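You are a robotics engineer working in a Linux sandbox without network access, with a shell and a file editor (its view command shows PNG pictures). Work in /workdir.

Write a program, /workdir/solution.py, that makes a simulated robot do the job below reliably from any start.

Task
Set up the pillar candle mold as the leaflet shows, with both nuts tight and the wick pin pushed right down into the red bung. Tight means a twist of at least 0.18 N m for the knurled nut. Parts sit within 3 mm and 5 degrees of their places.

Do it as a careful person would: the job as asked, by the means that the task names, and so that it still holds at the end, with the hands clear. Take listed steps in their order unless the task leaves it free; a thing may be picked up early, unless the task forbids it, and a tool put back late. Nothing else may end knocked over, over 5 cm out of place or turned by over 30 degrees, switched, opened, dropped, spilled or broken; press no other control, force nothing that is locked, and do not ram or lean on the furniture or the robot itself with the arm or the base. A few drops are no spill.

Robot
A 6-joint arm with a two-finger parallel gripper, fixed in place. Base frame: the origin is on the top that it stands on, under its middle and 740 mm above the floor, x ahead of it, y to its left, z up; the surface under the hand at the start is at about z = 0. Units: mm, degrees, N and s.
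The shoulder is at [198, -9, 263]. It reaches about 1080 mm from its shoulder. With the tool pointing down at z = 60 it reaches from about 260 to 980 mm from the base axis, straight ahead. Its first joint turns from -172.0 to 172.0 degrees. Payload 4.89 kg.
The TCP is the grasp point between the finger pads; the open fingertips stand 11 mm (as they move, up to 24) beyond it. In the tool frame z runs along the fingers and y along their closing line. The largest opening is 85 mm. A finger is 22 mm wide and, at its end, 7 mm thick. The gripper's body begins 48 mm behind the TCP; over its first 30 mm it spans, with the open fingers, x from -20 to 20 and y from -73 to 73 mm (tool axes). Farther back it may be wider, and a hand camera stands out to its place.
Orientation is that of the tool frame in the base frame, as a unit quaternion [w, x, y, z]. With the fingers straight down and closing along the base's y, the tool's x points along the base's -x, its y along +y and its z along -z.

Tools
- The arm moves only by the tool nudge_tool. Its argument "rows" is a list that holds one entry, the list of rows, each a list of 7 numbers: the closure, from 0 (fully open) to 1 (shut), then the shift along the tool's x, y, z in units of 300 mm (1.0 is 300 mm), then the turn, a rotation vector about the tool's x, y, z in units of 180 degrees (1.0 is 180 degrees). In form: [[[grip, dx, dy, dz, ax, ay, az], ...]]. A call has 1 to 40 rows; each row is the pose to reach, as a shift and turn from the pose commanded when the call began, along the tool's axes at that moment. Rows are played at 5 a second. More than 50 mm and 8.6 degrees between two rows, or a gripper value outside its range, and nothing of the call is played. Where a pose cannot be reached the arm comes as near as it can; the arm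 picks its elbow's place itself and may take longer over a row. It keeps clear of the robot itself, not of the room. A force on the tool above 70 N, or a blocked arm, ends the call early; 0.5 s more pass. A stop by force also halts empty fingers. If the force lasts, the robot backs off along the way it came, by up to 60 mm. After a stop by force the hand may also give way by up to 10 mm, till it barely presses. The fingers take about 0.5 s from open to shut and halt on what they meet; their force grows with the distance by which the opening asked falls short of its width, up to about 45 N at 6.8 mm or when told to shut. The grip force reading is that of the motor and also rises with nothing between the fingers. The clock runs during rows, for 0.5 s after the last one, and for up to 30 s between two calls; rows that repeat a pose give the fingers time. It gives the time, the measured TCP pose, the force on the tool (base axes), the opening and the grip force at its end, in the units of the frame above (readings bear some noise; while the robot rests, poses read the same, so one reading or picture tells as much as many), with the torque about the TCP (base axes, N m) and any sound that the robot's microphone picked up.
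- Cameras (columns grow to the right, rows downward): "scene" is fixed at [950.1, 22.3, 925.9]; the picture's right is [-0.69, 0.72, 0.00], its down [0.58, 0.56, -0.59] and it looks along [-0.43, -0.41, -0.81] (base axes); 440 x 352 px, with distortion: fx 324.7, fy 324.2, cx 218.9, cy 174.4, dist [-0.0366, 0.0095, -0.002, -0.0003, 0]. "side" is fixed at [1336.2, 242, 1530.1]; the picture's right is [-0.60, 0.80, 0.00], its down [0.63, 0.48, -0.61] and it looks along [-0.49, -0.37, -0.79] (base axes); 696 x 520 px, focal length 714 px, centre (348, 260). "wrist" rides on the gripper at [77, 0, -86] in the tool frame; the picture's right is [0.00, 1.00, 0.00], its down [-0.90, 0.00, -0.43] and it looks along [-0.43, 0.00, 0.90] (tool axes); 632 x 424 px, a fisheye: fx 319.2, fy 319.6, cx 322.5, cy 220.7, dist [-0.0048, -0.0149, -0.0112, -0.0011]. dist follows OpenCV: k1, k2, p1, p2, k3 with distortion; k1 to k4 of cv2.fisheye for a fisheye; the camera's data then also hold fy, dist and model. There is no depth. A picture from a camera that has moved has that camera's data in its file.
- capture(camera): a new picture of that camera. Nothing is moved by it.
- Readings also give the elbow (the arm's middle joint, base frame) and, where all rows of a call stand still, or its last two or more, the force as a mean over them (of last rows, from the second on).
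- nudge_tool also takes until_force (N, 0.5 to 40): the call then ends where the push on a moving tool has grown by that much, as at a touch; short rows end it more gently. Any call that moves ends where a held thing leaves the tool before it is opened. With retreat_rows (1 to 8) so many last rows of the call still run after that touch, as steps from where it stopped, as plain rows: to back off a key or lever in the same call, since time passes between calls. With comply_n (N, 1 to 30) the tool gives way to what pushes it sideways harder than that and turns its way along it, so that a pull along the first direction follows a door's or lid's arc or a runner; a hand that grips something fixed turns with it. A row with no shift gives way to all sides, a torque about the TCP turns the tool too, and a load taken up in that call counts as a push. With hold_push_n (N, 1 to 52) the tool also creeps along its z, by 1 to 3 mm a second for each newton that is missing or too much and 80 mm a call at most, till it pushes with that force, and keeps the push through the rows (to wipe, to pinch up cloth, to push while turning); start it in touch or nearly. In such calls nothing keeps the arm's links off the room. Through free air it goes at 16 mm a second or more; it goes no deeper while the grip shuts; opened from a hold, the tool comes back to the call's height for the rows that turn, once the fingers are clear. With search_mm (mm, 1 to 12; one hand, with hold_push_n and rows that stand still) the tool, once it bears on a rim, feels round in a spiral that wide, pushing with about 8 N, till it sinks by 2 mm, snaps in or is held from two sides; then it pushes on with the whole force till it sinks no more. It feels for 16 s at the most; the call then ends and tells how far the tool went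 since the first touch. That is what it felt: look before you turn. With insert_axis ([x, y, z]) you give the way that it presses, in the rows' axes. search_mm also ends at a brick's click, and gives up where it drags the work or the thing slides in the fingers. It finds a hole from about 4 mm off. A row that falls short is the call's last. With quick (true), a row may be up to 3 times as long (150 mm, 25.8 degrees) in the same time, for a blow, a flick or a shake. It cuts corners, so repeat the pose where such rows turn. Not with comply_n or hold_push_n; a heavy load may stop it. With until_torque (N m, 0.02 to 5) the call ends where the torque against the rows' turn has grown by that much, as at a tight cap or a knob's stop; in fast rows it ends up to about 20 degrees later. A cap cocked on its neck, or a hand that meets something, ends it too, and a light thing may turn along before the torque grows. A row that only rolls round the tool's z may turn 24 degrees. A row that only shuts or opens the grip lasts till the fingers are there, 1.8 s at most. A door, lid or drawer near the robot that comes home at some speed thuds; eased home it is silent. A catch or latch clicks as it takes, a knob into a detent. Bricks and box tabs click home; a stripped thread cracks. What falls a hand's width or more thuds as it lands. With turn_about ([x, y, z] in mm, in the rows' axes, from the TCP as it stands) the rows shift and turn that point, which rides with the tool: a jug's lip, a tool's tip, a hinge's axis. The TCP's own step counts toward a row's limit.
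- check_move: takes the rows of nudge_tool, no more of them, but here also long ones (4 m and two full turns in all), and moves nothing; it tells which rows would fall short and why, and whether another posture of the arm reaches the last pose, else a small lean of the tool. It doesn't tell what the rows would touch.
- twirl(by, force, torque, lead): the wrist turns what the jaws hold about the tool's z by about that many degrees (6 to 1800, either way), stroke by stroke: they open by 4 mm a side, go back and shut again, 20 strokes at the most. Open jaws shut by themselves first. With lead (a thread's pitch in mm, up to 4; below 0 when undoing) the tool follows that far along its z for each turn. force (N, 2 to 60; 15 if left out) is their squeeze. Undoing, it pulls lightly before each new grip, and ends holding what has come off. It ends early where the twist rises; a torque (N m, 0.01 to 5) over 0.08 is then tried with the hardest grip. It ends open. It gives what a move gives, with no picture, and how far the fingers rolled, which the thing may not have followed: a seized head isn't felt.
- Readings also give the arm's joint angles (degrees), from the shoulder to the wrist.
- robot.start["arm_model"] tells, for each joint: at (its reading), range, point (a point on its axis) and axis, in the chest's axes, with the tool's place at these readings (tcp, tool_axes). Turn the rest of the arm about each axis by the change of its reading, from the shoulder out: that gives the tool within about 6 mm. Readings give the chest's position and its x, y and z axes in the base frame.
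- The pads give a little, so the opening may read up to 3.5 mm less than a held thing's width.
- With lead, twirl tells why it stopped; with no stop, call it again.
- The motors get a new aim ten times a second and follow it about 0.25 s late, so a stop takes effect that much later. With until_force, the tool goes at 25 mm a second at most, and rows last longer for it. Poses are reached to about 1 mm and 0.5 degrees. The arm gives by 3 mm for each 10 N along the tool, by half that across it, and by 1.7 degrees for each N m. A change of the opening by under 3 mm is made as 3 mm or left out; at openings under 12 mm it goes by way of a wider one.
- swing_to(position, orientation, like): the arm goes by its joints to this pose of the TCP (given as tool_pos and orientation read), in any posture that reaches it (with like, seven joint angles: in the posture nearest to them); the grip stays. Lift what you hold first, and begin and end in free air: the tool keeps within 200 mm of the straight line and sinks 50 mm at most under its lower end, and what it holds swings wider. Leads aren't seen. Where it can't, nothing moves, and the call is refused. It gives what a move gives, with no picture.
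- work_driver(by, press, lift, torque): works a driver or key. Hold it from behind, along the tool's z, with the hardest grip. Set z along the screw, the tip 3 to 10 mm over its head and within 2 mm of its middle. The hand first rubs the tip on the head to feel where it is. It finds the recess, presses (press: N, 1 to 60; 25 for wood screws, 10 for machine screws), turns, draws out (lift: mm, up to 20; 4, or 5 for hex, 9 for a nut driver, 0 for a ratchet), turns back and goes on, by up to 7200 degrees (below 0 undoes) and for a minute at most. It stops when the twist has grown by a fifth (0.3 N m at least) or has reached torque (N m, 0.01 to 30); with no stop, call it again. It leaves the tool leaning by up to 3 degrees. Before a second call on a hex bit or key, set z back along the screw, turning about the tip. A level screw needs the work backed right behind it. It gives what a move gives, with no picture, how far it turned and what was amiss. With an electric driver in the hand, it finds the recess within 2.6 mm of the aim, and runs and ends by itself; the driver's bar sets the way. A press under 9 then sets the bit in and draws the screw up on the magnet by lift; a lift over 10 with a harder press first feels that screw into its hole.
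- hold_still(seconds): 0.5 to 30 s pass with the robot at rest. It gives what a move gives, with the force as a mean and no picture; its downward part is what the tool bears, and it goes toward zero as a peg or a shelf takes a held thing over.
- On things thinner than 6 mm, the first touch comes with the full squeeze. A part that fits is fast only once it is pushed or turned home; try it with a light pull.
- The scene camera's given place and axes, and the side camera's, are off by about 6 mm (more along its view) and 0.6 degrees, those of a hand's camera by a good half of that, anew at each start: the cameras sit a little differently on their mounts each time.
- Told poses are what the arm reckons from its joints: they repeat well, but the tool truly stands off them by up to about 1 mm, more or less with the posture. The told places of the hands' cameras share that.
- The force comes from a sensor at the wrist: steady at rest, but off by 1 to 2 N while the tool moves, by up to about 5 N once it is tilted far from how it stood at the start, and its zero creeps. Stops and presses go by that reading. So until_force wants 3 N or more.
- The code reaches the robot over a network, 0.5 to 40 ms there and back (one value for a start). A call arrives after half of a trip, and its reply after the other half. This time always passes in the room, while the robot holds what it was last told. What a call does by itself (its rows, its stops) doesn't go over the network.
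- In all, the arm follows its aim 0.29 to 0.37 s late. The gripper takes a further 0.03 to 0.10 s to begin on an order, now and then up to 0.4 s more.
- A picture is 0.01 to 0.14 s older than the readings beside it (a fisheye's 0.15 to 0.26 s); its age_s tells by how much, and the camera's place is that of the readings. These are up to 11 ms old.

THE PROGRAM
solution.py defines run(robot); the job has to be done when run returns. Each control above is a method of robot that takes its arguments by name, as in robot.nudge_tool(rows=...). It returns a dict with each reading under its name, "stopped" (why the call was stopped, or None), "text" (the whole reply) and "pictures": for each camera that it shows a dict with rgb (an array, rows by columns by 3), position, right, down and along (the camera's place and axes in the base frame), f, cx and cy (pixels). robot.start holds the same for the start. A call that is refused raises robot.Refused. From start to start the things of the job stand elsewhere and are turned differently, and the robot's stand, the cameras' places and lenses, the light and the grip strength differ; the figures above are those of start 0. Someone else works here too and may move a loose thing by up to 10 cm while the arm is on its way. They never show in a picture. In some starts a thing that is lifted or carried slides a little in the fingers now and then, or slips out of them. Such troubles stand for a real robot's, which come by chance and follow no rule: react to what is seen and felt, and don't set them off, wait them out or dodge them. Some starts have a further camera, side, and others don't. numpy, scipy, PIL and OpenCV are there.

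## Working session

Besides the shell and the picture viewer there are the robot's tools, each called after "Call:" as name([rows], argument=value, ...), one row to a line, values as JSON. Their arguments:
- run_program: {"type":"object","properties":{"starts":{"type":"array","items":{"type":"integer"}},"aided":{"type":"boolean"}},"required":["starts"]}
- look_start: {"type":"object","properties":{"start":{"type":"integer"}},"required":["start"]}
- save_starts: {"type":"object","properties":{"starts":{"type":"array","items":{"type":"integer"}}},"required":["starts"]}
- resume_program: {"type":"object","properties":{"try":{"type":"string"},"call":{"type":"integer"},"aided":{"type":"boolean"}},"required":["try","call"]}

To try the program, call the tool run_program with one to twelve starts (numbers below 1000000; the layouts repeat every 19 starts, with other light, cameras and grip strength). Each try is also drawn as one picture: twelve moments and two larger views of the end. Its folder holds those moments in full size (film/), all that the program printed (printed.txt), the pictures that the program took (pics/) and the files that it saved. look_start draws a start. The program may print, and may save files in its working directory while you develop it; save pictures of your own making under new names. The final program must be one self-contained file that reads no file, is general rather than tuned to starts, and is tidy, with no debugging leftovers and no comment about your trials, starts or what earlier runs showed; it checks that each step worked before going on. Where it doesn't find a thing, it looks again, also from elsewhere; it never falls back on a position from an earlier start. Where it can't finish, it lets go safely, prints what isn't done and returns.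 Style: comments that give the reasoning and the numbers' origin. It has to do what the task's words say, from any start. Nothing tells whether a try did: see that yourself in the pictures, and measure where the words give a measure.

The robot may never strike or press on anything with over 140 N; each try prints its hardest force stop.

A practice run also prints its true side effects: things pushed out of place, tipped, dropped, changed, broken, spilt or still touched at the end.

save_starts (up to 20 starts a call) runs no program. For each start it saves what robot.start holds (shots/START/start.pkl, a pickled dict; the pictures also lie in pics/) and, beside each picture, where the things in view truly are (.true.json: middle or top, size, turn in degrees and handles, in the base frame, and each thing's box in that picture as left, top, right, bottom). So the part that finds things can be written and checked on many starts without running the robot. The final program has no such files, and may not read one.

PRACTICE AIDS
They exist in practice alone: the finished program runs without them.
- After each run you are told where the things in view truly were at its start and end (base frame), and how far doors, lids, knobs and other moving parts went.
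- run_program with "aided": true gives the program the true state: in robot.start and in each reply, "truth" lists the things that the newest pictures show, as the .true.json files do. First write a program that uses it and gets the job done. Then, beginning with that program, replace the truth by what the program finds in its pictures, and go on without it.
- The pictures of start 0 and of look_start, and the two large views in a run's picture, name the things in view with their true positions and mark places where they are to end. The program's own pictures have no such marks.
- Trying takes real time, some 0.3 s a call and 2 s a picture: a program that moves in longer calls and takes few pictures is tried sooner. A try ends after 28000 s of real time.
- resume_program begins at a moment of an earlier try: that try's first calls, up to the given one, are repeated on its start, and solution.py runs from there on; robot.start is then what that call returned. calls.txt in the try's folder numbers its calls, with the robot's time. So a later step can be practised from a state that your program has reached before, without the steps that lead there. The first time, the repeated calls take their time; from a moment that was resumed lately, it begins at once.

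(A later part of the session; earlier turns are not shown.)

```bash
cd /workdir; cat src/b_arm.py src/c_world.py
```

```text
# ---------------------------------------------------------------- the arm

MAX_OPENING = 85.0


def fingertip(opening):
    """How far the fingertips stand beyond the TCP.

    The fingers swing on 57 mm links: 11 mm when open, 24 mm when shut."""
    return np.sqrt(57.0 ** 2 - (opening / 2 - 5.3) ** 2) - 32.5


class Kinematics:
    """Reach checks with the joint axes that the robot tells at the start."""

    def __init__(self, start):
        model = start["arm_model"]
        chest = frame(start["chest position"], np.array(start["chest axes"], float).T)
        self.used = [i for i, axis in enumerate(model["axis"]) if np.any(axis)]
        self.home = np.array(model["at"], float)[self.used]
        self.range = np.array(model["range"], float)[self.used]
        self.points = apply(chest, np.array(model["point"])[self.used])
        axes = np.array(model["axis"], float)[self.used] @ chest[:3, :3].T
        self.axes = axes / np.linalg.norm(axes, axis=1, keepdims=True)
        self.tool = measured_pose(start)
        self.foot = self.points[0, :2]

    def forward(self, joints):
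        """The tool's pose, and a point and a direction for each joint."""
        T, points, axes = np.eye(4), [], []
        for point, axis, angle in zip(self.points, self.axes, joints - self.home):
            points.append(apply(T, point))
            axes.append(T[:3, :3] @ axis)
            R = turn(axis, angle)
            R[:3, 3] = point - R[:3, :3] @ point
            T = T @ R
        return T @ self.tool, np.array(points), np.array(axes)

    def bearing(self, T):
        return np.degrees(np.arctan2(T[1, 3] - self.foot[1], T[0, 3] - self.foot[0]))

    def nearest(self, T):
        """Joint angles for T in the starting posture, and whether they get there."""
        joints = self.home.copy()
        swing = wrap(self.bearing(T) - self.bearing(self.tool))
        joints[0] += swing
        joints[-1] += swing - yaw_of(T) + yaw_of(self.tool)
        for _ in range(30):
            now, points, axes = self.forward(joints)
            # A turn of one radian counts as 300 mm, about the wrist's length.
            error = np.r_[T[:3, 3] - now[:3, 3], 300 * np.radians(rotvec(T @ inverse(now)))]
            if np.abs(error).max() < 0.2:
                break
            J = np.c_[np.cross(axes, now[:3, 3] - points), 300 * axes].T
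            step = np.degrees(np.linalg.solve(J.T @ J + 20 * np.eye(6), J.T @ error))
            joints += step * min(1.0, 20 / np.abs(step).max())
        joints[-1] = wrap(joints[-1])
        return joints, np.abs(error).max() < 0.2

    def roll(self, T):
        """The last joint's angle at T."""
        return self.nearest(T)[0][-1]

    def reaches(self, T):
        joints, there = self.nearest(T)
        # Small steps get jerky within 20 degrees of a stretched elbow or wrist.
        low, high = self.range[:, 0] + [3, 3, 18, 3, 3, 6], self.range[:, 1] - [3, 3, 3, 3, 3, 6]
        return there and bool(np.all((joints > low) & (joints < high))) and 20 < abs(joints[4]) < 160

    def forearm(self, T):
        """Points along the middle of each link from the elbow to the back of the wrist, at T."""
        corners = self.forward(self.nearest(T)[0])[1][2:]
        corners[-1] = T[:3, 3] + T[:3, 2] * ((corners[-2] - T[:3, 3]) @ T[:3, 2])
        return np.linspace(corners[:-1], corners[1:], 8, axis=1)


def measured_pose(reading):
    w, x, y, z = reading["orientation"]
    return frame(reading["tool_pos"], Rotation.from_quat([x, y, z, w]).as_matrix())


class Arm:
    """Moves to poses in the base frame.

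    Rows are relative to the commanded pose, which is not reported, so it is
    tracked here. The measured pose scatters round it by about 0.6 mm and only
    stands in for it after calls that moved the tool by themselves."""

    def __init__(self, robot):
        self.robot = robot
        self.kinematics = Kinematics(robot.start)
        self.reading = robot.start
        self.pose = measured_pose(robot.start)
        self.exact = False
        self.opening = min(robot.start["grip_width"], MAX_OPENING)

    @property
    def measured(self):
        return measured_pose(self.reading)

    @property
    def width(self):
        return self.reading["grip_width"]

    @property
    def force(self):
        return np.array(self.reading.get("mean force", self.reading["ft_force"]), float)

    @property
    def joints(self):
        return np.array(self.reading["joint angles"], float)[self.kinematics.used]

    def adopt(self, reading):
        self.reading, self.pose, self.exact = reading, measured_pose(reading), False

    def rows(self, poses):
        steps = [inverse(self.pose) @ T for T in poses]
        return np.array([(1 - self.opening / MAX_OPENING, *S[:3, 3] / 300, *rotvec(S) / 180) for S in steps])

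    def admits(self, poses):
        """Whether the robot's own check, which knows its body, lets it go through the poses."""
        rows = self.rows(poses[::-(len(poses) // 40 + 1)][::-1])
        for before, row in zip(rows, rows[1:]):
            if row[4:] @ before[4:] < -0.25:  # past half a turn, the rotation vector has to keep its sense
                row[4:] *= 1 - 2 / np.linalg.norm(row[4:])
        try:
            return "would fall short" not in self.robot.check_move(rows=[rows.tolist()])
        except self.robot.Refused:
            return False

    def play(self, poses, **options):
        """Runs through the poses; returns why it was stopped, or None."""
        for first in range(0, len(poses), 40):
            part, begin = poses[first:first + 40], self.pose
            self.reading = self.robot.nudge_tool(rows=[self.rows(part).tolist()], **options)
            stopped, miss = self.reading["stopped"], inverse(part[-1]) @ self.measured
            short = np.linalg.norm(miss[:3, 3]) > 3 or np.linalg.norm(rotvec(miss)) > 1.5
            way = part[-1][:3, 3] - begin[:3, 3]
            if stopped and "row's line" in stopped and np.linalg.norm(way) > 0:
                gone = (self.measured[:3, 3] - begin[:3, 3]) @ way / (way @ way)
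                self.pose = shifted(begin, *(gone * way))
            elif stopped or "hold_push_n" in options or (short and self.force[2] < 6):  # a loaded arm only gives
                self.adopt(self.reading)
            else:
                self.pose = part[-1]
            if stopped:
                return stopped
        return None

    def path(self, goal, step=40.0, begin=None):
        """Poses along the straight line to goal, eased at both ends.

        The turn about the vertical goes the way that the last joint's range allows."""
        begin = self.pose if begin is None else begin
        spin = wrap(yaw_of(goal) - yaw_of(begin))
        swing = wrap(self.kinematics.bearing(goal) - self.kinematics.bearing(begin))
        spin += 360 * round((self.kinematics.roll(begin) + swing - spin - self.kinematics.roll(goal)) / 360)
        way = goal[:3, 3] - begin[:3, 3]
        tilt = rotvec(inverse(turn("z", spin) @ begin) @ goal)
        # Easing makes the middle rows 1.5 times the mean; a row may turn 8.6 degrees.
        count = int(np.ceil(1.5 * max(np.linalg.norm(way) / step, (abs(spin) + np.linalg.norm(tilt)) / 8.3, 0.1)))
        poses = []
        for u in np.arange(1, count + 1) / count:
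            u = u * u * (3 - 2 * u)
            T = turn("z", spin * u) @ begin @ frame(rotation=Rotation.from_rotvec(tilt * u, degrees=True).as_matrix())
            T[:3, 3] = begin[:3, 3] + way * u
            poses.append(T)
        return poses

    def move(self, goal, step=40.0, rest=0):
        """A move through free air, with rest rows of standing still at its end."""
        return self.play(self.path(goal, step) + [goal] * rest)

    def settle(self):
        """In free air: makes the commanded pose exactly known again, by an absolute move."""
        if not self.exact:
            x, y, z, w = (float(v) for v in Rotation.from_matrix(self.pose[:3, :3]).as_quat())
            self.reading = self.robot.swing_to(position=[float(v) for v in self.pose[:3, 3]],
                                               orientation=[w, x, y, z], like=self.reading["joint angles"])
            self.exact = True

    def feel(self, z, force=4.0, step=2.0):
        """Goes straight down toward height z; true when something was met first."""
        goal, depth = at_height(self.pose, z), self.pose[2, 3] - z
        count = max(1, int(np.ceil(abs(depth) / step)))
        poses = [shifted(goal, dz=depth * (1 - k / count)) for k in range(1, count + 1)]
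        return self.play(poses, until_force=force) is not None

    def bear_down(self, force, lowest):
        """Builds up a downward force, without letting the tool sink under height lowest.

        It goes in steps of about 6 N, so that a push fit does not slam home when it gives."""
        for _ in range(40):
            x, y, z = self.force
            if z > force - 1.5 or self.measured[2, 3] < lowest:
                break
            # The arm gives by 0.3 mm for each N along the tool and by half that across it.
            # Yielding to the side force keeps the fingertips from sliding off.
            step = np.array([0.15 * x, 0.15 * y, -np.clip(0.35 * (force - z), 1, 3)])
            if self.play([shifted(self.pose, *(step * min(k, 3) / 3)) for k in range(1, 6)]):
                break

    def grope(self, reach):
        """Feels round in a spiral till what it holds sinks into a hole or onto a stud."""
        down = [float(v) for v in -self.pose[2, :3]]
        self.play([self.pose] * 10, hold_push_n=8, insert_axis=down, search_mm=reach)

    def grip(self, opening):
        self.opening = float(np.clip(opening, 0, MAX_OPENING))
        self.play([self.pose] * 2)

    def twirl(self, degrees, torque, lead):
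        """Turns the nut between the jaws; returns the angle rolled and the reason for a stop."""
        self.adopt(self.robot.twirl(by=degrees, force=20, torque=torque, lead=lead))
        self.opening = min(self.width, MAX_OPENING)
        return self.reading.get("fingers rolled", 0.0), self.reading["stopped"]


# ---------------------------------------------------------------- the things
# Sizes are in mm, measured on the parts. A thing's frame stands at the middle
# of its foot, with z up and x along its length.

def circle(radius, z, count):
    angles = np.arange(count) * 2 * np.pi / count
    return np.c_[radius * np.cos(angles), radius * np.sin(angles), np.full(count, float(z))]


def gap_of(*overs):
    """Signed distance to a solid, from how far a point lies beyond each pair of its faces."""
    return np.sqrt(sum(np.maximum(over, 0) ** 2 for over in overs)) + np.minimum(reduce(np.maximum, overs), 0)


class Shape:
    """A thing's solids, to keep clear of, and its edges, to look for in pictures."""

    def __init__(self, clear=False, spacing=2.0):
        self.clear, self.spacing = clear, spacing
        self.points, self.tangents = np.zeros((0, 3)), np.zeros((0, 3))
        self.solids, self.blocks, self.drums = [], [], []  # distance functions, points on each solid, round sides
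        self.section = None
        self.halo = None

    def add_edge(self, points, tangents):
        self.points = np.r_[self.points, points]
        self.tangents = np.r_[self.tangents, np.broadcast_to(tangents, points.shape)]

    def strung(self, a, b):
        count = max(1, int(np.linalg.norm(np.subtract(b, a)) / self.spacing))
        return np.linspace(a, b, 2 * count + 1)[1::2]

    def line(self, a, b):
        self.add_edge(self.strung(a, b), np.subtract(b, a) / np.linalg.norm(np.subtract(b, a)))
        return self

    def ring(self, radius, z, x=0.0):
        spokes = circle(1, 0, max(12, int(2 * np.pi * radius / self.spacing)))
        self.add_edge(spokes * radius + [x, 0, z], np.cross(UP, spokes))
        return self

    def drum(self, radius, low, high, x=0.0, sides=True):
        """An upright cylinder; its two side lines depend on where it is seen from."""
        if sides:
            self.drums.append((radius, low, high, x))
        self.solids.append(lambda u, v, z: gap_of(np.sqrt((u - x) ** 2 + v * v) - radius, np.maximum(low - z, z - high)))
        levels = np.linspace(low, high, 2 + int((high - low) / 25))
        self.blocks.append(np.concatenate([circle(radius, z, 12) + [x, 0, 0] for z in levels]))
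        return self

    def box(self, length, width, height, x=0.0):
        half = np.array([length, width, height]) / 2
        middle = np.array([x, 0, height / 2])
        self.solids.append(lambda u, v, z: gap_of(abs(u - x) - half[0], abs(v) - half[1], abs(z - half[2]) - half[2]))
        corners = middle + half * np.array(list(itertools.product((-1, 1), repeat=3)))
        sides = [(a, b) for a, b in itertools.combinations(corners, 2) if np.sum(a != b) == 1]
        for a, b in sides:
            self.line(a, b)
        self.blocks.append(np.concatenate([np.linspace(a, b, 2 + int(np.linalg.norm(b - a) / 20)) for a, b in sides]))
        return self

    def easel(self, length, depth, height, lean):
        """A sheet that rises from the x axis and leans back toward +y, over its base."""
        slant = np.hypot(lean, height)
        self.solids.append(lambda u, v, z: gap_of(abs(u) - length / 2, np.maximum(-z, z - height),
                                                  np.maximum(v - depth, (z * lean - v * height) / slant)))
        corners = [(-length / 2, 0, 0), (length / 2, 0, 0), (length / 2, lean, height), (-length / 2, lean, height)]
        for a, b in zip(corners, np.roll(corners, 1, axis=0)):
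            self.line(a, b)
        self.blocks.append(np.r_[self.points, [(x, depth, 0) for x in (-length / 2, length / 2)]])
        # Only the sheet has to show, and its unprinted margins tell best where it ends.
        middle = np.array([0, lean / 2, height / 2])
        self.core, self.halo = (np.concatenate([(self.points[::3] - middle) * scale + middle + [0, 2, 0] for scale in scales])
                                for scales in ((0.93, 0.75, 0.2), (1.15,)))
        return self

    def turned(self, profile, rings):
        """The half section (radius, height) of a round part, and which of its corners show as edges."""
        self.section = np.zeros((700, 160), np.uint8)  # 5 cells to the mm
        cv2.fillPoly(self.section, [np.round(5 * np.array(profile)).astype(np.int32)], 1)
        self.section = cv2.erode(self.section, np.ones((3, 3)), borderValue=0)
        for corner in rings:
            self.ring(*profile[corner])
        return self

    def gap(self, points):
        x, y, z = np.ascontiguousarray(np.moveaxis(points, -1, 0))
        return reduce(np.minimum, (solid(x, y, z) for solid in self.solids))

    def inside(self, points):
        if self.section is None:
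            return self.gap(points) < -0.2
        cells = [np.round(5 * points[..., 2]), np.round(5 * np.hypot(points[..., 0], points[..., 1]))]
        return ndimage.map_coordinates(self.section, cells, order=0) > 0

    @cached_property
    def hull(self):
        return np.concatenate(self.blocks)

    @cached_property
    def material(self):
        """Points spread through it, away from its outside and so not in thin rods."""
        points = np.random.default_rng(0).uniform(self.hull.min(axis=0), self.hull.max(axis=0), (6000, 3))
        return points[self.inside(points) & (self.gap(points) < -1.6)]

    @cached_property
    def core(self):
        """The points at which its colour is looked for."""
        return self.material[:60]

    @cached_property
    def bulk(self):
        """The middle of its material, which lies on its axis."""
        return self.material.mean(axis=0) * UP

    def beside(self, rest):
        """Points just beside the thing when it rests so."""
        if self.halo is not None:
            return apply(rest, self.halo)
        core, spokes = apply(rest, self.core), circle(1, 0, 16)
        corners = core[(core @ spokes.T).argmax(axis=0)]
        ring = corners * [1, 1, 0] + 20 * spokes + core[:, 2].mean() * UP
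        return np.r_[ring, (ring + np.roll(ring, 1, axis=0)) / 2]

    def edges(self, eye):
        """The edge points that face eye, with their tangents, in the thing's frame."""
        points, tangents = [self.points], [self.tangents]
        for radius, low, high, x in self.drums:
            toward = np.arctan2(eye[1], eye[0] - x)
            aside = np.arccos(min(1.0, radius / np.hypot(eye[1], eye[0] - x)))
            for angle in (toward - aside, toward + aside) if aside else ():
                foot = np.array([x + radius * np.cos(angle), radius * np.sin(angle), 0])
                points.append(self.strung(foot + low * UP, foot + high * UP))
                tangents.append(np.broadcast_to(UP, points[-1].shape))
        points, tangents = np.concatenate(points), np.concatenate(tangents)
        if self.clear:
            return points, tangents
        free = ~self.inside(sight_lines(points, eye)).any(axis=0)
        return points[free], tangents[free]


def sight_lines(points, eye):
    """Samples along the first 400 mm from each point toward eye, denser near the point."""
    rays = eye - points
    lengths = np.linalg.norm(rays, axis=-1, keepdims=True)
    return points + np.minimum(np.geomspace(0.8, 400, 30)[:, None, None], lengths) * rays / lengths


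PLATE_TOP = 16.0
STUD_SPAN = 56.0
STUD_TOP = 140.0
PIN_FOOT = 6.0  # in its holder

PLATE = Shape(spacing=3).box(150, 80, PLATE_TOP).ring(29.3, PLATE_TOP)
for side in (-1, 1):
    PLATE.box(22, 22, 4, 86 * side).drum(3, PLATE_TOP, STUD_TOP, STUD_SPAN * side).ring(2.8, STUD_TOP, STUD_SPAN * side)
ROD = Shape().drum(1.5, 0, 110)  # of the pin; too faint in pictures to be part of its shape
HOLDER = Shape().box(45, 45, 42)
LEAFLET = Shape(spacing=10).easel(420, 193, 265, 140)
STAND = Shape(spacing=50).box(360, 390, 110)


@dataclass(eq=False)
class Kind:
    name: str
    shape: Shape
    height: float
    width: float  # across the faces that the pads take
    tip: float    # height of the fingertips over the foot when it is held
    bite: float   # by how much the opening asked for falls short of that width
    entry: float  # height of the foot when it first meets what takes it
    leave: float  # height of the foot down to which the fingers can take it
    seat: float   # height of the foot in the finished mold
    tilts: tuple  # how it can come to rest, as turns about its x; the first is the right way up
    sure: float   # the quality of a sighting from which it is believed

    def rest(self, tilt):
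        """Its pose on the table with that tilt, its bulk over the origin."""
        if self is PIN and not tilt:
            return frame((0, 0, PIN_FOOT))
        T = turn("x", tilt)
        return shifted(T, dy=-apply(T, self.shape.bulk)[1], dz=-apply(T, self.shape.hull)[:, 2].min())

    def tilt_of(self, pose):
        return min(self.tilts, key=lambda tilt: abs(tilt - lean_of(pose)))

    def tidied(self, pose):
        """A freely fitted pose made plain: x level, and at rest on the table if it is that within the fit's error."""
        if self in (TUBE, BAR) and lean_of(pose) > 90:  # these are the same either way up
            pose = pose @ frame((0, 0, self.height)) @ turn("x", 180)
        if self is not BAR:
            pose = pose @ turn("z", np.degrees(np.arctan2(-pose[2, 0], pose[2, 1])))
        middle = apply(pose, self.shape.bulk)
        for tilt in self.tilts:
            resting = upright(*middle[:2], 0, yaw_of(pose)) @ self.rest(tilt)
            if np.abs(apply(resting, self.shape.hull) - apply(pose, self.shape.hull)).max() < 3:
                return resting
        return pose

    @property
    def rightings(self):
        """The tilts at which it may be let go, each with its height over the table; the best first."""
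        if self is PIN:
            return []
        hull = self.shape.hull
        # It falls onto its foot as long as its bulk is over that; 14 degrees are kept in hand.
        steep = np.degrees(np.arctan2(hull[hull[:, 2] == 0, 1].max(), self.shape.bulk[2])) - 14
        # One that is upside down takes two turns by way of its side, or, if it can't lie so, a short drop.
        return [(0, 0), (0, 3), (steep, 3), *([(90, 3)] if 90 in self.tilts else [(steep, 20), (steep, 32)])]

    def alike(self, pose, step=10):
        """The poses that look the same as pose."""
        return [pose @ turn("z", spin) for spin in range(0, 360, 180 if self is BAR else step)]

    def aligned(self, pose, other):
        """Of the poses that look like pose, the one turned most like other."""
        return max(self.alike(pose, 1), key=lambda T: np.sum(T[:3, :3] * other[:3, :3]))


# Rigid parts are held with the fingers told to shut; the rubber and the thin plastic ones get less.
BUNG = Kind("bung", Shape().drum(28, 0, 3.5).drum(23.7, 3.5, 18).turned(
    [(1.7, 0), (28, 0), (28, 3.5), (23.7, 3.5), (23.7, 15.5), (21.8, 18), (6.4, 18), (1.7, 13)], range(7)),
    height=18, width=47.4, tip=6, bite=9.4, entry=PLATE_TOP, leave=11.5, seat=8, tilts=(0, 180), sure=0.35)
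TUBE = Kind("tube", Shape(clear=True, spacing=3).drum(27, 0, 90).turned(
    [(24, 0), (27, 0), (27, 90), (24, 90)], (1, 2, 3)),
    height=90, width=54, tip=54, bite=8, entry=26, leave=12, seat=12, tilts=(0, 90), sure=0.2)
COLLAR = Kind("collar", Shape().drum(23.5, 0, 8).drum(29.2, 8, 22).turned(
    [(20, 0), (23.5, 0), (23.5, 8), (29.2, 8), (29.2, 22), (26, 22), (20, 12.8)], range(7)),
    height=22, width=58, tip=9.5, bite=6, entry=102, leave=94, seat=94, tilts=(0, 180, 90), sure=0.3)
BAR = Kind("bar", Shape().box(138, 22, 10).ring(4, 10, -STUD_SPAN).ring(4, 10, STUD_SPAN).ring(4.3, 10),
           height=10, width=22, tip=2.5, bite=85, entry=STUD_TOP, leave=116, seat=116, tilts=(0, 90), sure=0.35)
NUT = Kind("nut", Shape(spacing=1.5).drum(8.2, 0, 6).drum(14, 6, 16).turned(
    [(4.2, 0), (8.2, 0), (8.2, 6), (14, 6), (14, 16), (3.2, 16), (3.2, 1)], range(6)),
    height=16, width=28, tip=4.5, bite=85, entry=STUD_TOP, leave=129, seat=126, tilts=(0, 180, 90, 46), sure=0.27)
PIN = Kind("pin", Shape(spacing=1.5).drum(1.5, 0, 113, sides=False).drum(8, 113, 135).turned(
    [(0, 0), (1.5, 0), (1.5, 113), (7.4, 113.6), (8, 115), (8, 133), (7.4, 134.4), (0, 135)], (3, 6)),
    height=135, width=16, tip=113, bite=85, entry=126, leave=14, seat=13, tilts=(0, 86.7), sure=0.38)


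@dataclass(eq=False)
class Thing:
    shape: Shape
    pose: np.ndarray      # None while it is not known
    kind: Kind = None     # for the parts of the mold
    fitted: bool = False

    def gap(self, points):
        return self.shape.gap(apply(inverse(self.pose), points))


class World:
    """What is known of the table."""

    def __init__(self):
        self.plate, self.leaflet, self.holder = (Thing(shape, None) for shape in (PLATE, LEAFLET, HOLDER))
        # The parts stand in the order of the leaflet's steps.
        self.parts = [Thing(kind.shape, None, kind) for kind in (BUNG, TUBE, COLLAR, BAR, NUT, NUT, PIN)]
        self.things = [Thing(STAND, frame((-20, -25))), self.plate, self.leaflet, self.holder, *self.parts]

    @property
    def known(self):
        return [thing for thing in self.things if thing.pose is not None]

    def on_plate(self, along, z):
        return self.plate.pose @ frame((along, 0, z))

    def gap(self, points, ignore=()):
        """Distance from each point to the nearest thing."""
        return reduce(np.minimum, (t.gap(points) for t in self.known if t not in ignore))

    def spike_gap(self, tools, opening, ignore=()):
        """For each pose, the distance from the hand to the studs and the pin, which could pass between its points."""
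        gaps = np.full(len(tools), np.inf)
        for thing in self.known:
            for radius, low, high, x in thing.shape.drums:
                if radius <= 8 and thing not in ignore:
                    spike = apply(thing.pose, np.linspace((x, 0, low), (x, 0, high), 12))
                    gaps = np.minimum(gaps, hand_gap(np.array([apply(inverse(T), spike) for T in tools]), opening).min(axis=1) - radius)
        return gaps

    def shows(self, points, eye, ignore=()):
        """Which of the points are not hidden from eye by an opaque thing."""
        clear = [t for t in self.things if t.shape.clear]
        return self.gap(sight_lines(points, eye)[6:], (*ignore, *clear)).min(axis=0) > 0


def finger_outline(opening):
    """Points on one finger, in the tool frame: its pad, then the links that carry it."""
    half, tip = opening / 2, fingertip(opening)
    # Each row is a corner of its side view: y, z and the half width along x there.
    pad = [(half, tip - 37, 11), (half, tip, 11), (half + 7, tip, 11), (half + 9, tip - 20, 11), (half + 15, tip - 36, 11)]
    links = [(half, tip - 37, 11), (half + 15, tip - 36, 11), (half + 31, tip - 46, 14), (max(half + 33, 58), tip - 62, 18),
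             (max(half + 28, 64), -66, 20), (60, -92, 20), (38, -100, 20), (8, -82, 20), (half + 4, tip - 52, 19)]
    pieces = []
    for corners in (pad, links):
        outline = np.concatenate([np.linspace(a, b, 3, endpoint=False) for a, b in zip(corners, corners[1:])] + [corners[-1:]])
        pieces.append(np.array([(x * w, y, z) for y, z, w in outline for x in (-1, -0.33, 0.33, 1)]))
    return pieces


@lru_cache(maxsize=None)
def hand_pieces(opening):
    """Points on the outside of the fingers, the camera, its plug and the wrist, in the tool frame."""
    fingers = [piece * [1, side, 1] for piece in finger_outline(opening) for side in (-1, 1)]
    camera = np.array(list(itertools.product((40, 64, 82, 100), (-15, 0, 15), (-78, -115))))
    plug = np.array(list(itertools.product((-40, -55), (-20, 0, 20), (-85, -135))))
    rings = [circle(radius, z, 16) for radius, z in ((20, -50), (38, -88), (40, -130), (45, -165), (62, -197))]
    return [*fingers, camera, plug, np.concatenate(rings[:3]), np.concatenate(rings[2:])]


@lru_cache(maxsize=None)
def hand_hull(opening):
    return np.concatenate(hand_pieces(opening))


@lru_cache(maxsize=None)
def hand_faces(opening):
    return [np.unique(ConvexHull(piece).equations.round(4), axis=0) for piece in hand_pieces(opening)]


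def hand_gap(points, opening):
    """How far points of the tool frame lie outside the hand, at the least."""
    return reduce(np.minimum, ((points @ faces[:, :3].T + faces[:, 3]).max(axis=-1) for faces in hand_faces(opening)))
```

```bash
cd /workdir; cat src/d_view.py
```

```text
# ---------------------------------------------------------------- pictures

def ramp(values, low, high):
    return np.clip((values - low) / (high - low), 0, 1)


def nudged(pose, change, about=None):
    """pose, shifted by change[:3] and turned by the rotation vector change[3:], in its own frame or that of about."""
    step = frame(change[:3], cv2.Rodrigues(np.radians(np.asarray(change[3:], float)))[0])
    return pose @ step if about is None else about @ step @ inverse(about) @ pose


def grid(*spans):
    """All changes for nudged; each span is 0, or how far to go either way and the step."""
    return list(itertools.product(*(np.arange(-s[0], s[0] + 1e-6, s[1]) if s else (0,) for s in spans)))


class Camera:
    """What all pictures of one camera share."""

    def __init__(self):
        self.mount = np.eye(4)  # from its told pose to its true one
        self.table = None       # the table's colour as it sees it


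class View:
    """One picture, with its lens model and what is derived from its colours."""

    def __init__(self, picture, camera, opening=None, tool=None):
        self.picture, self.camera = picture, camera
        axes = np.array([picture["right"], picture["down"], picture["along"]], float).T
        self.told = frame(picture["position"], Rotation.from_matrix(axes).as_matrix())
        self.rgb = cv2.GaussianBlur(picture["rgb"].astype(np.float32), (0, 0), 0.8)
        # Black that reaches a corner lies outside the fisheye's circle.
        black, _ = ndimage.label(self.rgb.max(axis=2) <= 8)
        inside = (black == 0) | ~np.isin(black, black[[0, 0, -1, -1], [0, -1, 0, -1]])
        self.open = cv2.erode(inside.astype(np.uint8), np.ones((7, 7)), borderValue=0)
        if tool is not None:
            for piece, side in itertools.product(finger_outline(opening), (-1, 1)):
                self.paint(self.open, apply(tool, piece * [1, side, 1]), 0, 2)
            self.paint(self.open, apply(tool, np.r_[circle(38, -78, 24), circle(38, -90, 24)]), 0, 4)
        self.likeness = lru_cache(maxsize=None)(self.likeness)

    @property
    def pose(self):
        return self.told @ self.camera.mount

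    @property
    def eye(self):
        return self.pose[:3, 3]

    def pixels(self, points):
        """Where points of the base frame appear: column and row."""
        x, y, z = np.ascontiguousarray(np.moveaxis(apply(inverse(self.pose), points), -1, 0), np.float32)
        lens, k = self.picture, self.picture.get("dist")
        k = [0.0] * 5 if k is None else [float(value) for value in k]
        if lens.get("model") == "fisheye":
            r = np.sqrt(x * x + y * y) + 1e-9
            angle = np.arctan2(r, z)
            # Past 72 degrees, outside the picture, the polynomial would fold back.
            a2 = np.minimum(angle, 1.25) ** 2
            scale = angle * (1 + a2 * (k[0] + a2 * (k[1] + a2 * (k[2] + a2 * k[3])))) / r
            u, v = x * scale, y * scale
        else:
            x, y = (np.clip(c / np.maximum(z, 1e-3), -2, 2) for c in (x, y))
            r2 = x * x + y * y
            scale = 1 + r2 * (k[0] + r2 * (k[1] + r2 * k[4]))
            u = x * scale + 2 * k[2] * x * y + k[3] * (r2 + 2 * x * x)
            v = y * scale + 2 * k[3] * x * y + k[2] * (r2 + 2 * y * y)
        return np.stack([u * lens["f"] + lens["cx"], v * lens.get("fy", lens["f"]) + lens["cy"]], -1)

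    def normals(self, points, tangents):
        """Pixels of edge points, and the edge's unit normal there."""
        pixels = self.pixels(points)
        along = self.pixels(points + 0.5 * tangents) - pixels
        return pixels, along[..., ::-1] * [1, -1] / (np.linalg.norm(along, axis=-1, keepdims=True) + 1e-9)

    @staticmethod
    def sample(image, pixels):
        """The image's values at the pixels; 0 outside it."""
        places = pixels.reshape(-1, 2).astype(np.float32)
        # remap takes maps of at most 32767 columns, so they are folded into rows.
        folded = np.resize(places, (len(places) // 1024 + 1, 1024, 2)) if len(places) else np.zeros((1, 1, 2), np.float32)
        return cv2.remap(image, folded, None, cv2.INTER_LINEAR).ravel()[:len(places)].reshape(pixels.shape[:-1])

    def paint(self, image, points, value, margin=0):
        """Fills the convex outline of the points, widened by margin pixels."""
        outline = cv2.convexHull(np.round(self.pixels(points)).astype(np.int32))
        cv2.fillConvexPoly(image, outline, value)
        if margin:
            cv2.polylines(image, [outline], True, value, 2 * margin)
        return image

    @cached_property
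    def tones(self):
        """Brightness, redness and blueness as logarithms, so that light and colour cast only add."""
        red, green, blue = np.moveaxis(np.log(cv2.GaussianBlur(self.rgb, (0, 0), 0.7) + 6), -1, 0)
        return np.array([(red + green + blue) / 3, red - green, blue - green])

    def likeness(self, shape):
        """For each pixel, how much its colour is the thing's, from 0 to 1.

        The ramps lie midway between the table's colour and the thing's."""
        light, red, blue = self.tones - self.camera.table[:, None, None]
        grey = (blue - red) / 0.36  # 0 on the brown table, 1 on white or steel, over 2 on blue
        pale = ramp(grey, 0.45, 0.7) * ramp(grey, 1.8, 1.4)
        if shape is BUNG.shape:
            return ramp(red, 0.25, 0.45)
        if shape is BAR.shape:
            return ramp(grey, 1.5, 2.1)
        if shape is NUT.shape:  # brass, or nearly white where it mirrors a lamp
            return np.maximum(ramp(blue, -0.2, -0.32) * ramp(red, 0.35, 0.25), ramp(light, 0.55, 0.7) * ramp(grey, 0.9, 0.6))
        if shape is PIN.shape:
            return ramp(light, -0.3, -0.5) * ramp(grey, 0.3, 0.6) * ramp(grey, 1.8, 1.4)
        if shape is HOLDER:
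            return ramp(blue, -0.04, -0.09)
        if shape is TUBE.shape:  # it takes the table's brown half way to grey; before pale things it can't be told
            return ramp(grey, 0.12, 0.32) * ramp(grey, 1.8, 1.4) * ramp(light, -0.6, -0.45) * (1 - 0.6 * ramp(light, 0.1, 0.3))
        return pale * ramp(light, -0.3, -0.05)

    @cached_property
    def channels(self):
        """Grey and two colour differences; the latter count more, as shadows hardly change them."""
        red, green, blue = np.moveaxis(self.rgb, -1, 0)
        return np.array([(red + green + blue) / 3, 1.2 * (red - green), 1.2 * (blue - green)])

    @cached_property
    def grain(self):
        """Edge direction as cosine and sine of twice its normal's angle, faded where no edge stands out of the noise."""
        gx, gy = (ndimage.gaussian_filter(self.channels, (0, 0.8, 0.8), order=order) for order in ((0, 0, 1), (0, 1, 0)))
        energy = (gx * gx + gy * gy).sum(axis=0)
        energy += 5 * np.median(energy[self.open > 0])
        return (gx * gx - gy * gy).sum(axis=0) / energy, 2 * (gx * gy).sum(axis=0) / energy

    def support(self, points, tangents):
        """For each edge point, from -1 to 1: whether the picture has an edge there that runs its way."""
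        pixels, normals = self.normals(points, tangents)
        x, y = normals[..., 0], normals[..., 1]
        return self.sample(self.grain[0], pixels) * (x * x - y * y) + self.sample(self.grain[1], pixels) * 2 * x * y

    def trace(self, points, tangents, reach):
        """Finds the picture's edge near each edge point, up to reach pixels across it.

        Returns its place, its normal and a weight from 0 to 1."""
        pixels, normals = self.normals(points, tangents)
        offsets = np.arange(-reach - 1, reach + 1.01, 0.5)
        strip = (pixels[:, None, None] + offsets[:, None, None] * normals[:, None, None]
                 + np.array([-1.0, 0, 1])[:, None] * (normals[:, None, None, ::-1] * [1, -1]))
        profile = np.array([self.sample(channel, strip).mean(axis=2) for channel in self.channels])
        slope = np.linalg.norm(profile[..., 2:] - profile[..., :-2], axis=0)
        left, middle, right = slope[:, :-2], slope[:, 1:-1], slope[:, 2:]
        # Of several edges, the nearer one is preferred unless it is much fainter.
        merit = (middle >= left) * (middle > right) * np.sqrt(middle) * np.exp(-(offsets[2:-2] / reach) ** 2)
        best = np.arange(len(points)), merit.argmax(axis=1)
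        peak = offsets[2:-2][best[1]] + 0.25 * (right - left)[best] / np.maximum((2 * middle - left - right)[best], 1e-6)
        weight = (merit[best] > 0) * ramp(middle[best], 1.5, 8)
        return pixels + np.clip(peak, -reach, reach)[:, None] * normals, normals, weight


class Sighting:
    """A shape as some views should show it, with the means to fit its pose to them."""

    def __init__(self, shape, views, world=None, ignore=()):
        self.shape, self.views, self.world, self.ignore = shape, views, world, ignore

    def edges(self, view, pose):
        """The edge points that the view can show, in the shape's frame."""
        points, tangents = self.shape.edges(apply(inverse(pose), view.eye))
        placed = apply(pose, points)
        shown = view.sample(view.open, view.pixels(placed)) > 0
        if self.world:
            shown &= self.world.shows(placed, view.eye, self.ignore)
        return points[shown], tangents[shown]

    def supports(self, poses, pose):
        """Mean edge support of poses that all look about like pose."""
        poses = np.asarray(poses)
        turns, total, count = poses[:, :3, :3].transpose(0, 2, 1), 0.0, 0
        for view in self.views:
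            points, tangents = (part[::3 if len(poses) > 1 else 1] for part in self.edges(view, pose))
            total += view.support(points @ turns + poses[:, None, :3, 3], tangents @ turns).sum(axis=1)
            count += len(points)
        return total / max(count, 15)

    def support(self, pose):
        return self.supports([pose], pose)[0]

    def evidence(self, pose):
        """Unlike the mean support, this grows with each edge that is explained; 0.35 is what chance may give."""
        return (self.support(pose) - 0.35) * sum(len(self.edges(view, pose)[0]) for view in self.views)

    def shown(self, pose):
        """The share of its facing edges that the first view can show."""
        view = self.views[0]
        return len(self.edges(view, pose)[0]) / len(self.shape.edges(apply(inverse(pose), view.eye))[0])

    def search(self, pose, changes, about=None):
        """The best supported of the poses that the changes make of pose."""
        poses = [nudged(pose, change, about) for change in changes]
        return poses[np.argmax(self.supports(poses, pose))]

    def refine(self, place, spread, reaches=(3, 2, 1.5), starts=None):
        """Least squares on the traced edges; returns the pose that fits.

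        place(x) gives a pose, and spread how large each x is likely to be.
        starts may give for each view a pose at which to trace the first time."""
        x = np.zeros(len(spread))
        for reach in reaches:
            traced = []
            for view, pose in zip(self.views, starts or itertools.repeat(place(x))):
                points, tangents = self.edges(view, pose)
                if len(points):
                    traced.append((view, points, *view.trace(apply(pose, points), tangents @ pose[:3, :3].T, reach)))

            def misses(x):
                pose = place(x)
                return np.concatenate([x / spread] + [
                    weight * ((view.pixels(apply(pose, points)) - found) * normals).sum(axis=1)
                    for view, points, found, normals, weight in traced])

            for scale in (20, 3, 1) if starts else (reach / 3,) * 3:
                now = misses(x)
                J = np.array([(misses(x + step) - now) / 0.01 for step in 0.01 * np.eye(len(x))]).T
                # Cauchy weights keep a wrongly traced edge from pulling.
                trust = 1 / (1 + (now / scale) ** 2)
                trust[:len(x)] = 1
                x = x - np.linalg.solve(J.T @ (trust[:, None] * J), J.T @ (trust * now))
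            starts = None
        return place(x)

    def fit(self, pose, spans, about, reaches=(3, 2, 1.5)):
        """Searches over the spans, as for grid, then refines in the same directions."""
        pose, free = self.search(pose, grid(*spans), about), np.eye(6)[[bool(span) for span in spans]]
        return self.refine(lambda x: nudged(pose, x @ free, about), [span[0] for span in spans if span], reaches)

    @cached_property
    def telling(self):
        """For each view, the pixels whose colour tells something: not those of known things of the same colour."""
        masks = []
        for view in self.views:
            masks.append(view.open.copy())
            for thing in self.world.known if self.world else ():
                if thing not in self.ignore:
                    for solid in thing.shape.blocks:
                        area = view.paint(np.zeros_like(view.open), apply(thing.pose, solid), 1, 2) & view.open
                        if area.any() and cv2.mean(view.likeness(self.shape), area)[0] > 0.2:
                            masks[-1][area > 0] = 0
        return masks

    def fill(self, spots, offsets):
        """Mean likeness at each spot plus each set of offsets, over the views that show it.

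        A quarter of a blank view is added, so that what is hardly seen counts little."""
        total, count = 0.0, 0.25
        for view, telling in zip(self.views, self.telling):
            pixels = view.pixels(spots[:, None, None] + offsets)
            shown = view.sample(telling, pixels).astype(float)
            if self.world:
                shown *= self.world.shows(spots + offsets.mean(axis=(0, 1)), view.eye, self.ignore)[:, None, None]
            total = total + (view.sample(view.likeness(self.shape), pixels) * shown).mean(axis=2)
            count = count + shown.mean(axis=2)
        return total / count

    def propose(self, rest, spots, yaws, keep):
        """The few distinct poses, of rest put on the spots and turned by the yaws, where its colour shows best."""
        core = apply(rest, self.shape.core)
        probe = spots[:, None] + core[np.argsort(np.hypot(core[:, 0], core[:, 1]))[:4]]
        hits = [view.sample(view.likeness(self.shape) * telling, view.pixels(probe)).mean(axis=1)
                for view, telling in zip(self.views, self.telling)]
        spots = spots[np.max(hits, axis=0) > 0.3]
        if self.world and len(spots):
            spots = spots[self.world.gap(spots + core.mean(axis=0), self.ignore) > 0]
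        if not len(spots):
            return []
        inner, outer = (self.fill(spots, np.array([apply(turn("z", yaw), points) for yaw in yaws]))
                        for points in (core, self.shape.beside(rest)))
        fills = inner - outer
        best, poses = fills.max(axis=1), []
        while len(poses) < keep and best.max() > 0.12:
            k = best.argmax()
            poses.append(upright(*spots[k], yaws[fills[k].argmax()]) @ rest)
            best[np.linalg.norm(spots - spots[k], axis=1) < 28] = 0
        return poses

    def silhouettes(self, near, keep):
        """A few distinct poses, turned any way, in which the shape fills its colour near that point.

        Random poses are bred: the best eighth of them is copied with ever smaller changes."""
        chance, count = np.random.default_rng(0), 2400
        turns, places = Rotation.random(count, chance), chance.normal(near, 12, (count, 3))
        core = self.shape.core - self.shape.bulk
        for spread in np.geomspace(6, 0.6, 8):
            places = places + chance.normal(0, spread, (count, 3))
            turns = Rotation.from_rotvec(chance.normal(0, 2.5 * spread, (count, 3)), degrees=True) * turns
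            offsets = core @ turns.as_matrix().transpose(0, 2, 1) + (places - near)[:, None]
            order = np.argsort(-self.fill(near[None], offsets)[0])[:count // 8].repeat(8)
            turns, places = turns[order], places[order]
        poses = []
        for place, matrix in zip(places[::8], turns.as_matrix()[::8]):
            if len(poses) < keep and all(abs(matrix[:, 2] @ pose[:3, 2]) < 0.97 for pose in poses):
                poses.append(frame(place, matrix) @ frame(-self.shape.bulk))
        return poses

    def settle(self, pose, reach, spin):
        """Slides a resting pose by up to reach mm, and turns it by up to spin degrees, onto the picture's edges."""
        slide, twist = (reach, reach / 6), spin and (spin, spin / 4)
        return self.fit(pose, (slide, slide, 0, 0, 0, twist), frame(apply(pose, self.shape.bulk)))

    def free(self, pose):
        """Fits a pose in all its freedoms, from a start that is off by up to some 4 mm and 12 degrees."""
        about = pose @ frame(self.shape.bulk)
        return self.refine(lambda x: nudged(pose, x, about), [4, 4, 4, 10, 10, 10], (8, 6, 4, 3, 2, 1.5))

    def quality(self, pose):
        """From 0 to 1: its edges have to be there, and its colour has to stand out from what is round it.

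        A lamp's glare can spoil the colour; very clear edges make up for that."""
        fill, support = self.fill(np.zeros((1, 3)), apply(pose, self.shape.core)[None])[0, 0], max(self.support(pose), 0)
        return support * max(fill - 0.5 * self.surround(pose), support - 0.35, 0)

    def best(self, poses):
        """The highest quality among the poses, and the pose that has it."""
        return max(((self.quality(pose), pose) for pose in poses), key=lambda pair: pair[0], default=(0, None))

    def surround(self, pose):
        """Mean likeness in a band round the outline."""
        total = count = 0.0
        for view, telling in zip(self.views, self.telling):
            outline = apply(pose, self.shape.hull)
            band = view.paint(view.paint(np.zeros_like(view.open), outline, 1, 9), outline, 0, 3) * telling
            total, count = total + view.likeness(self.shape)[band > 0].sum(), count + band.sum()
        return total / max(count, 1)


def spots_round(middle, reach, step):
    """A grid on the table within reach of middle."""
    line = np.arange(-reach, reach + 1, step)
    spots = np.stack(np.meshgrid(line, line, [0.0]), -1).reshape(-1, 3)
    return spots[np.linalg.norm(spots, axis=1) <= reach] + [middle[0], middle[1], 0]


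def table_colour(views, middle):
    """The commonest colour round middle."""
    spots, tones = spots_round(middle, 350, 10), []
    for view in views:
        pixels = view.pixels(spots)
        pixels = pixels[view.sample(view.open, pixels) > 0]
        tones.append([view.sample(tone, pixels) for tone in view.tones])
    tones = np.concatenate(tones, axis=1)
    colour = np.median(tones, axis=1)
    for width in (0.2, 0.1):
        colour = np.median(tones[:, np.abs(tones[1:].T - colour[1:]).max(axis=1) < width], axis=1)
    return colour


def table_outline(views, middle):
    """The convex outline of the largest patch of the table's colour near middle."""
    line = np.arange(-900.0, 900, 8)
    spots = np.stack(np.meshgrid(line + middle[0], line + middle[1], [0.0]), -1)[:, :, 0]
    bare = np.zeros(spots.shape[:2], bool)
    for view in views:
        light, red, blue = view.tones - view.camera.table[:, None, None]
        bare |= view.sample(view.open * (np.maximum(abs(red), abs(blue)) < 0.06) * (light > -0.7), view.pixels(spots)) > 0
    patches, _ = ndimage.label(ndimage.binary_opening(bare, np.ones((5, 5))))
    largest = np.bincount(patches[patches > 0]).argmax()
    return cv2.convexHull(spots[patches == largest][:, :2].astype(np.float32))[:, 0]


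def inset(outline, points):
    """How far the points lie inside a convex outline that runs anticlockwise."""
    sides = np.roll(outline, -1, axis=0) - outline
    inward = sides[:, ::-1] * [-1, 1] / np.linalg.norm(sides, axis=1, keepdims=True)
    return (points[..., :2] @ inward.T - (outline * inward).sum(axis=1)).min(axis=-1)
```

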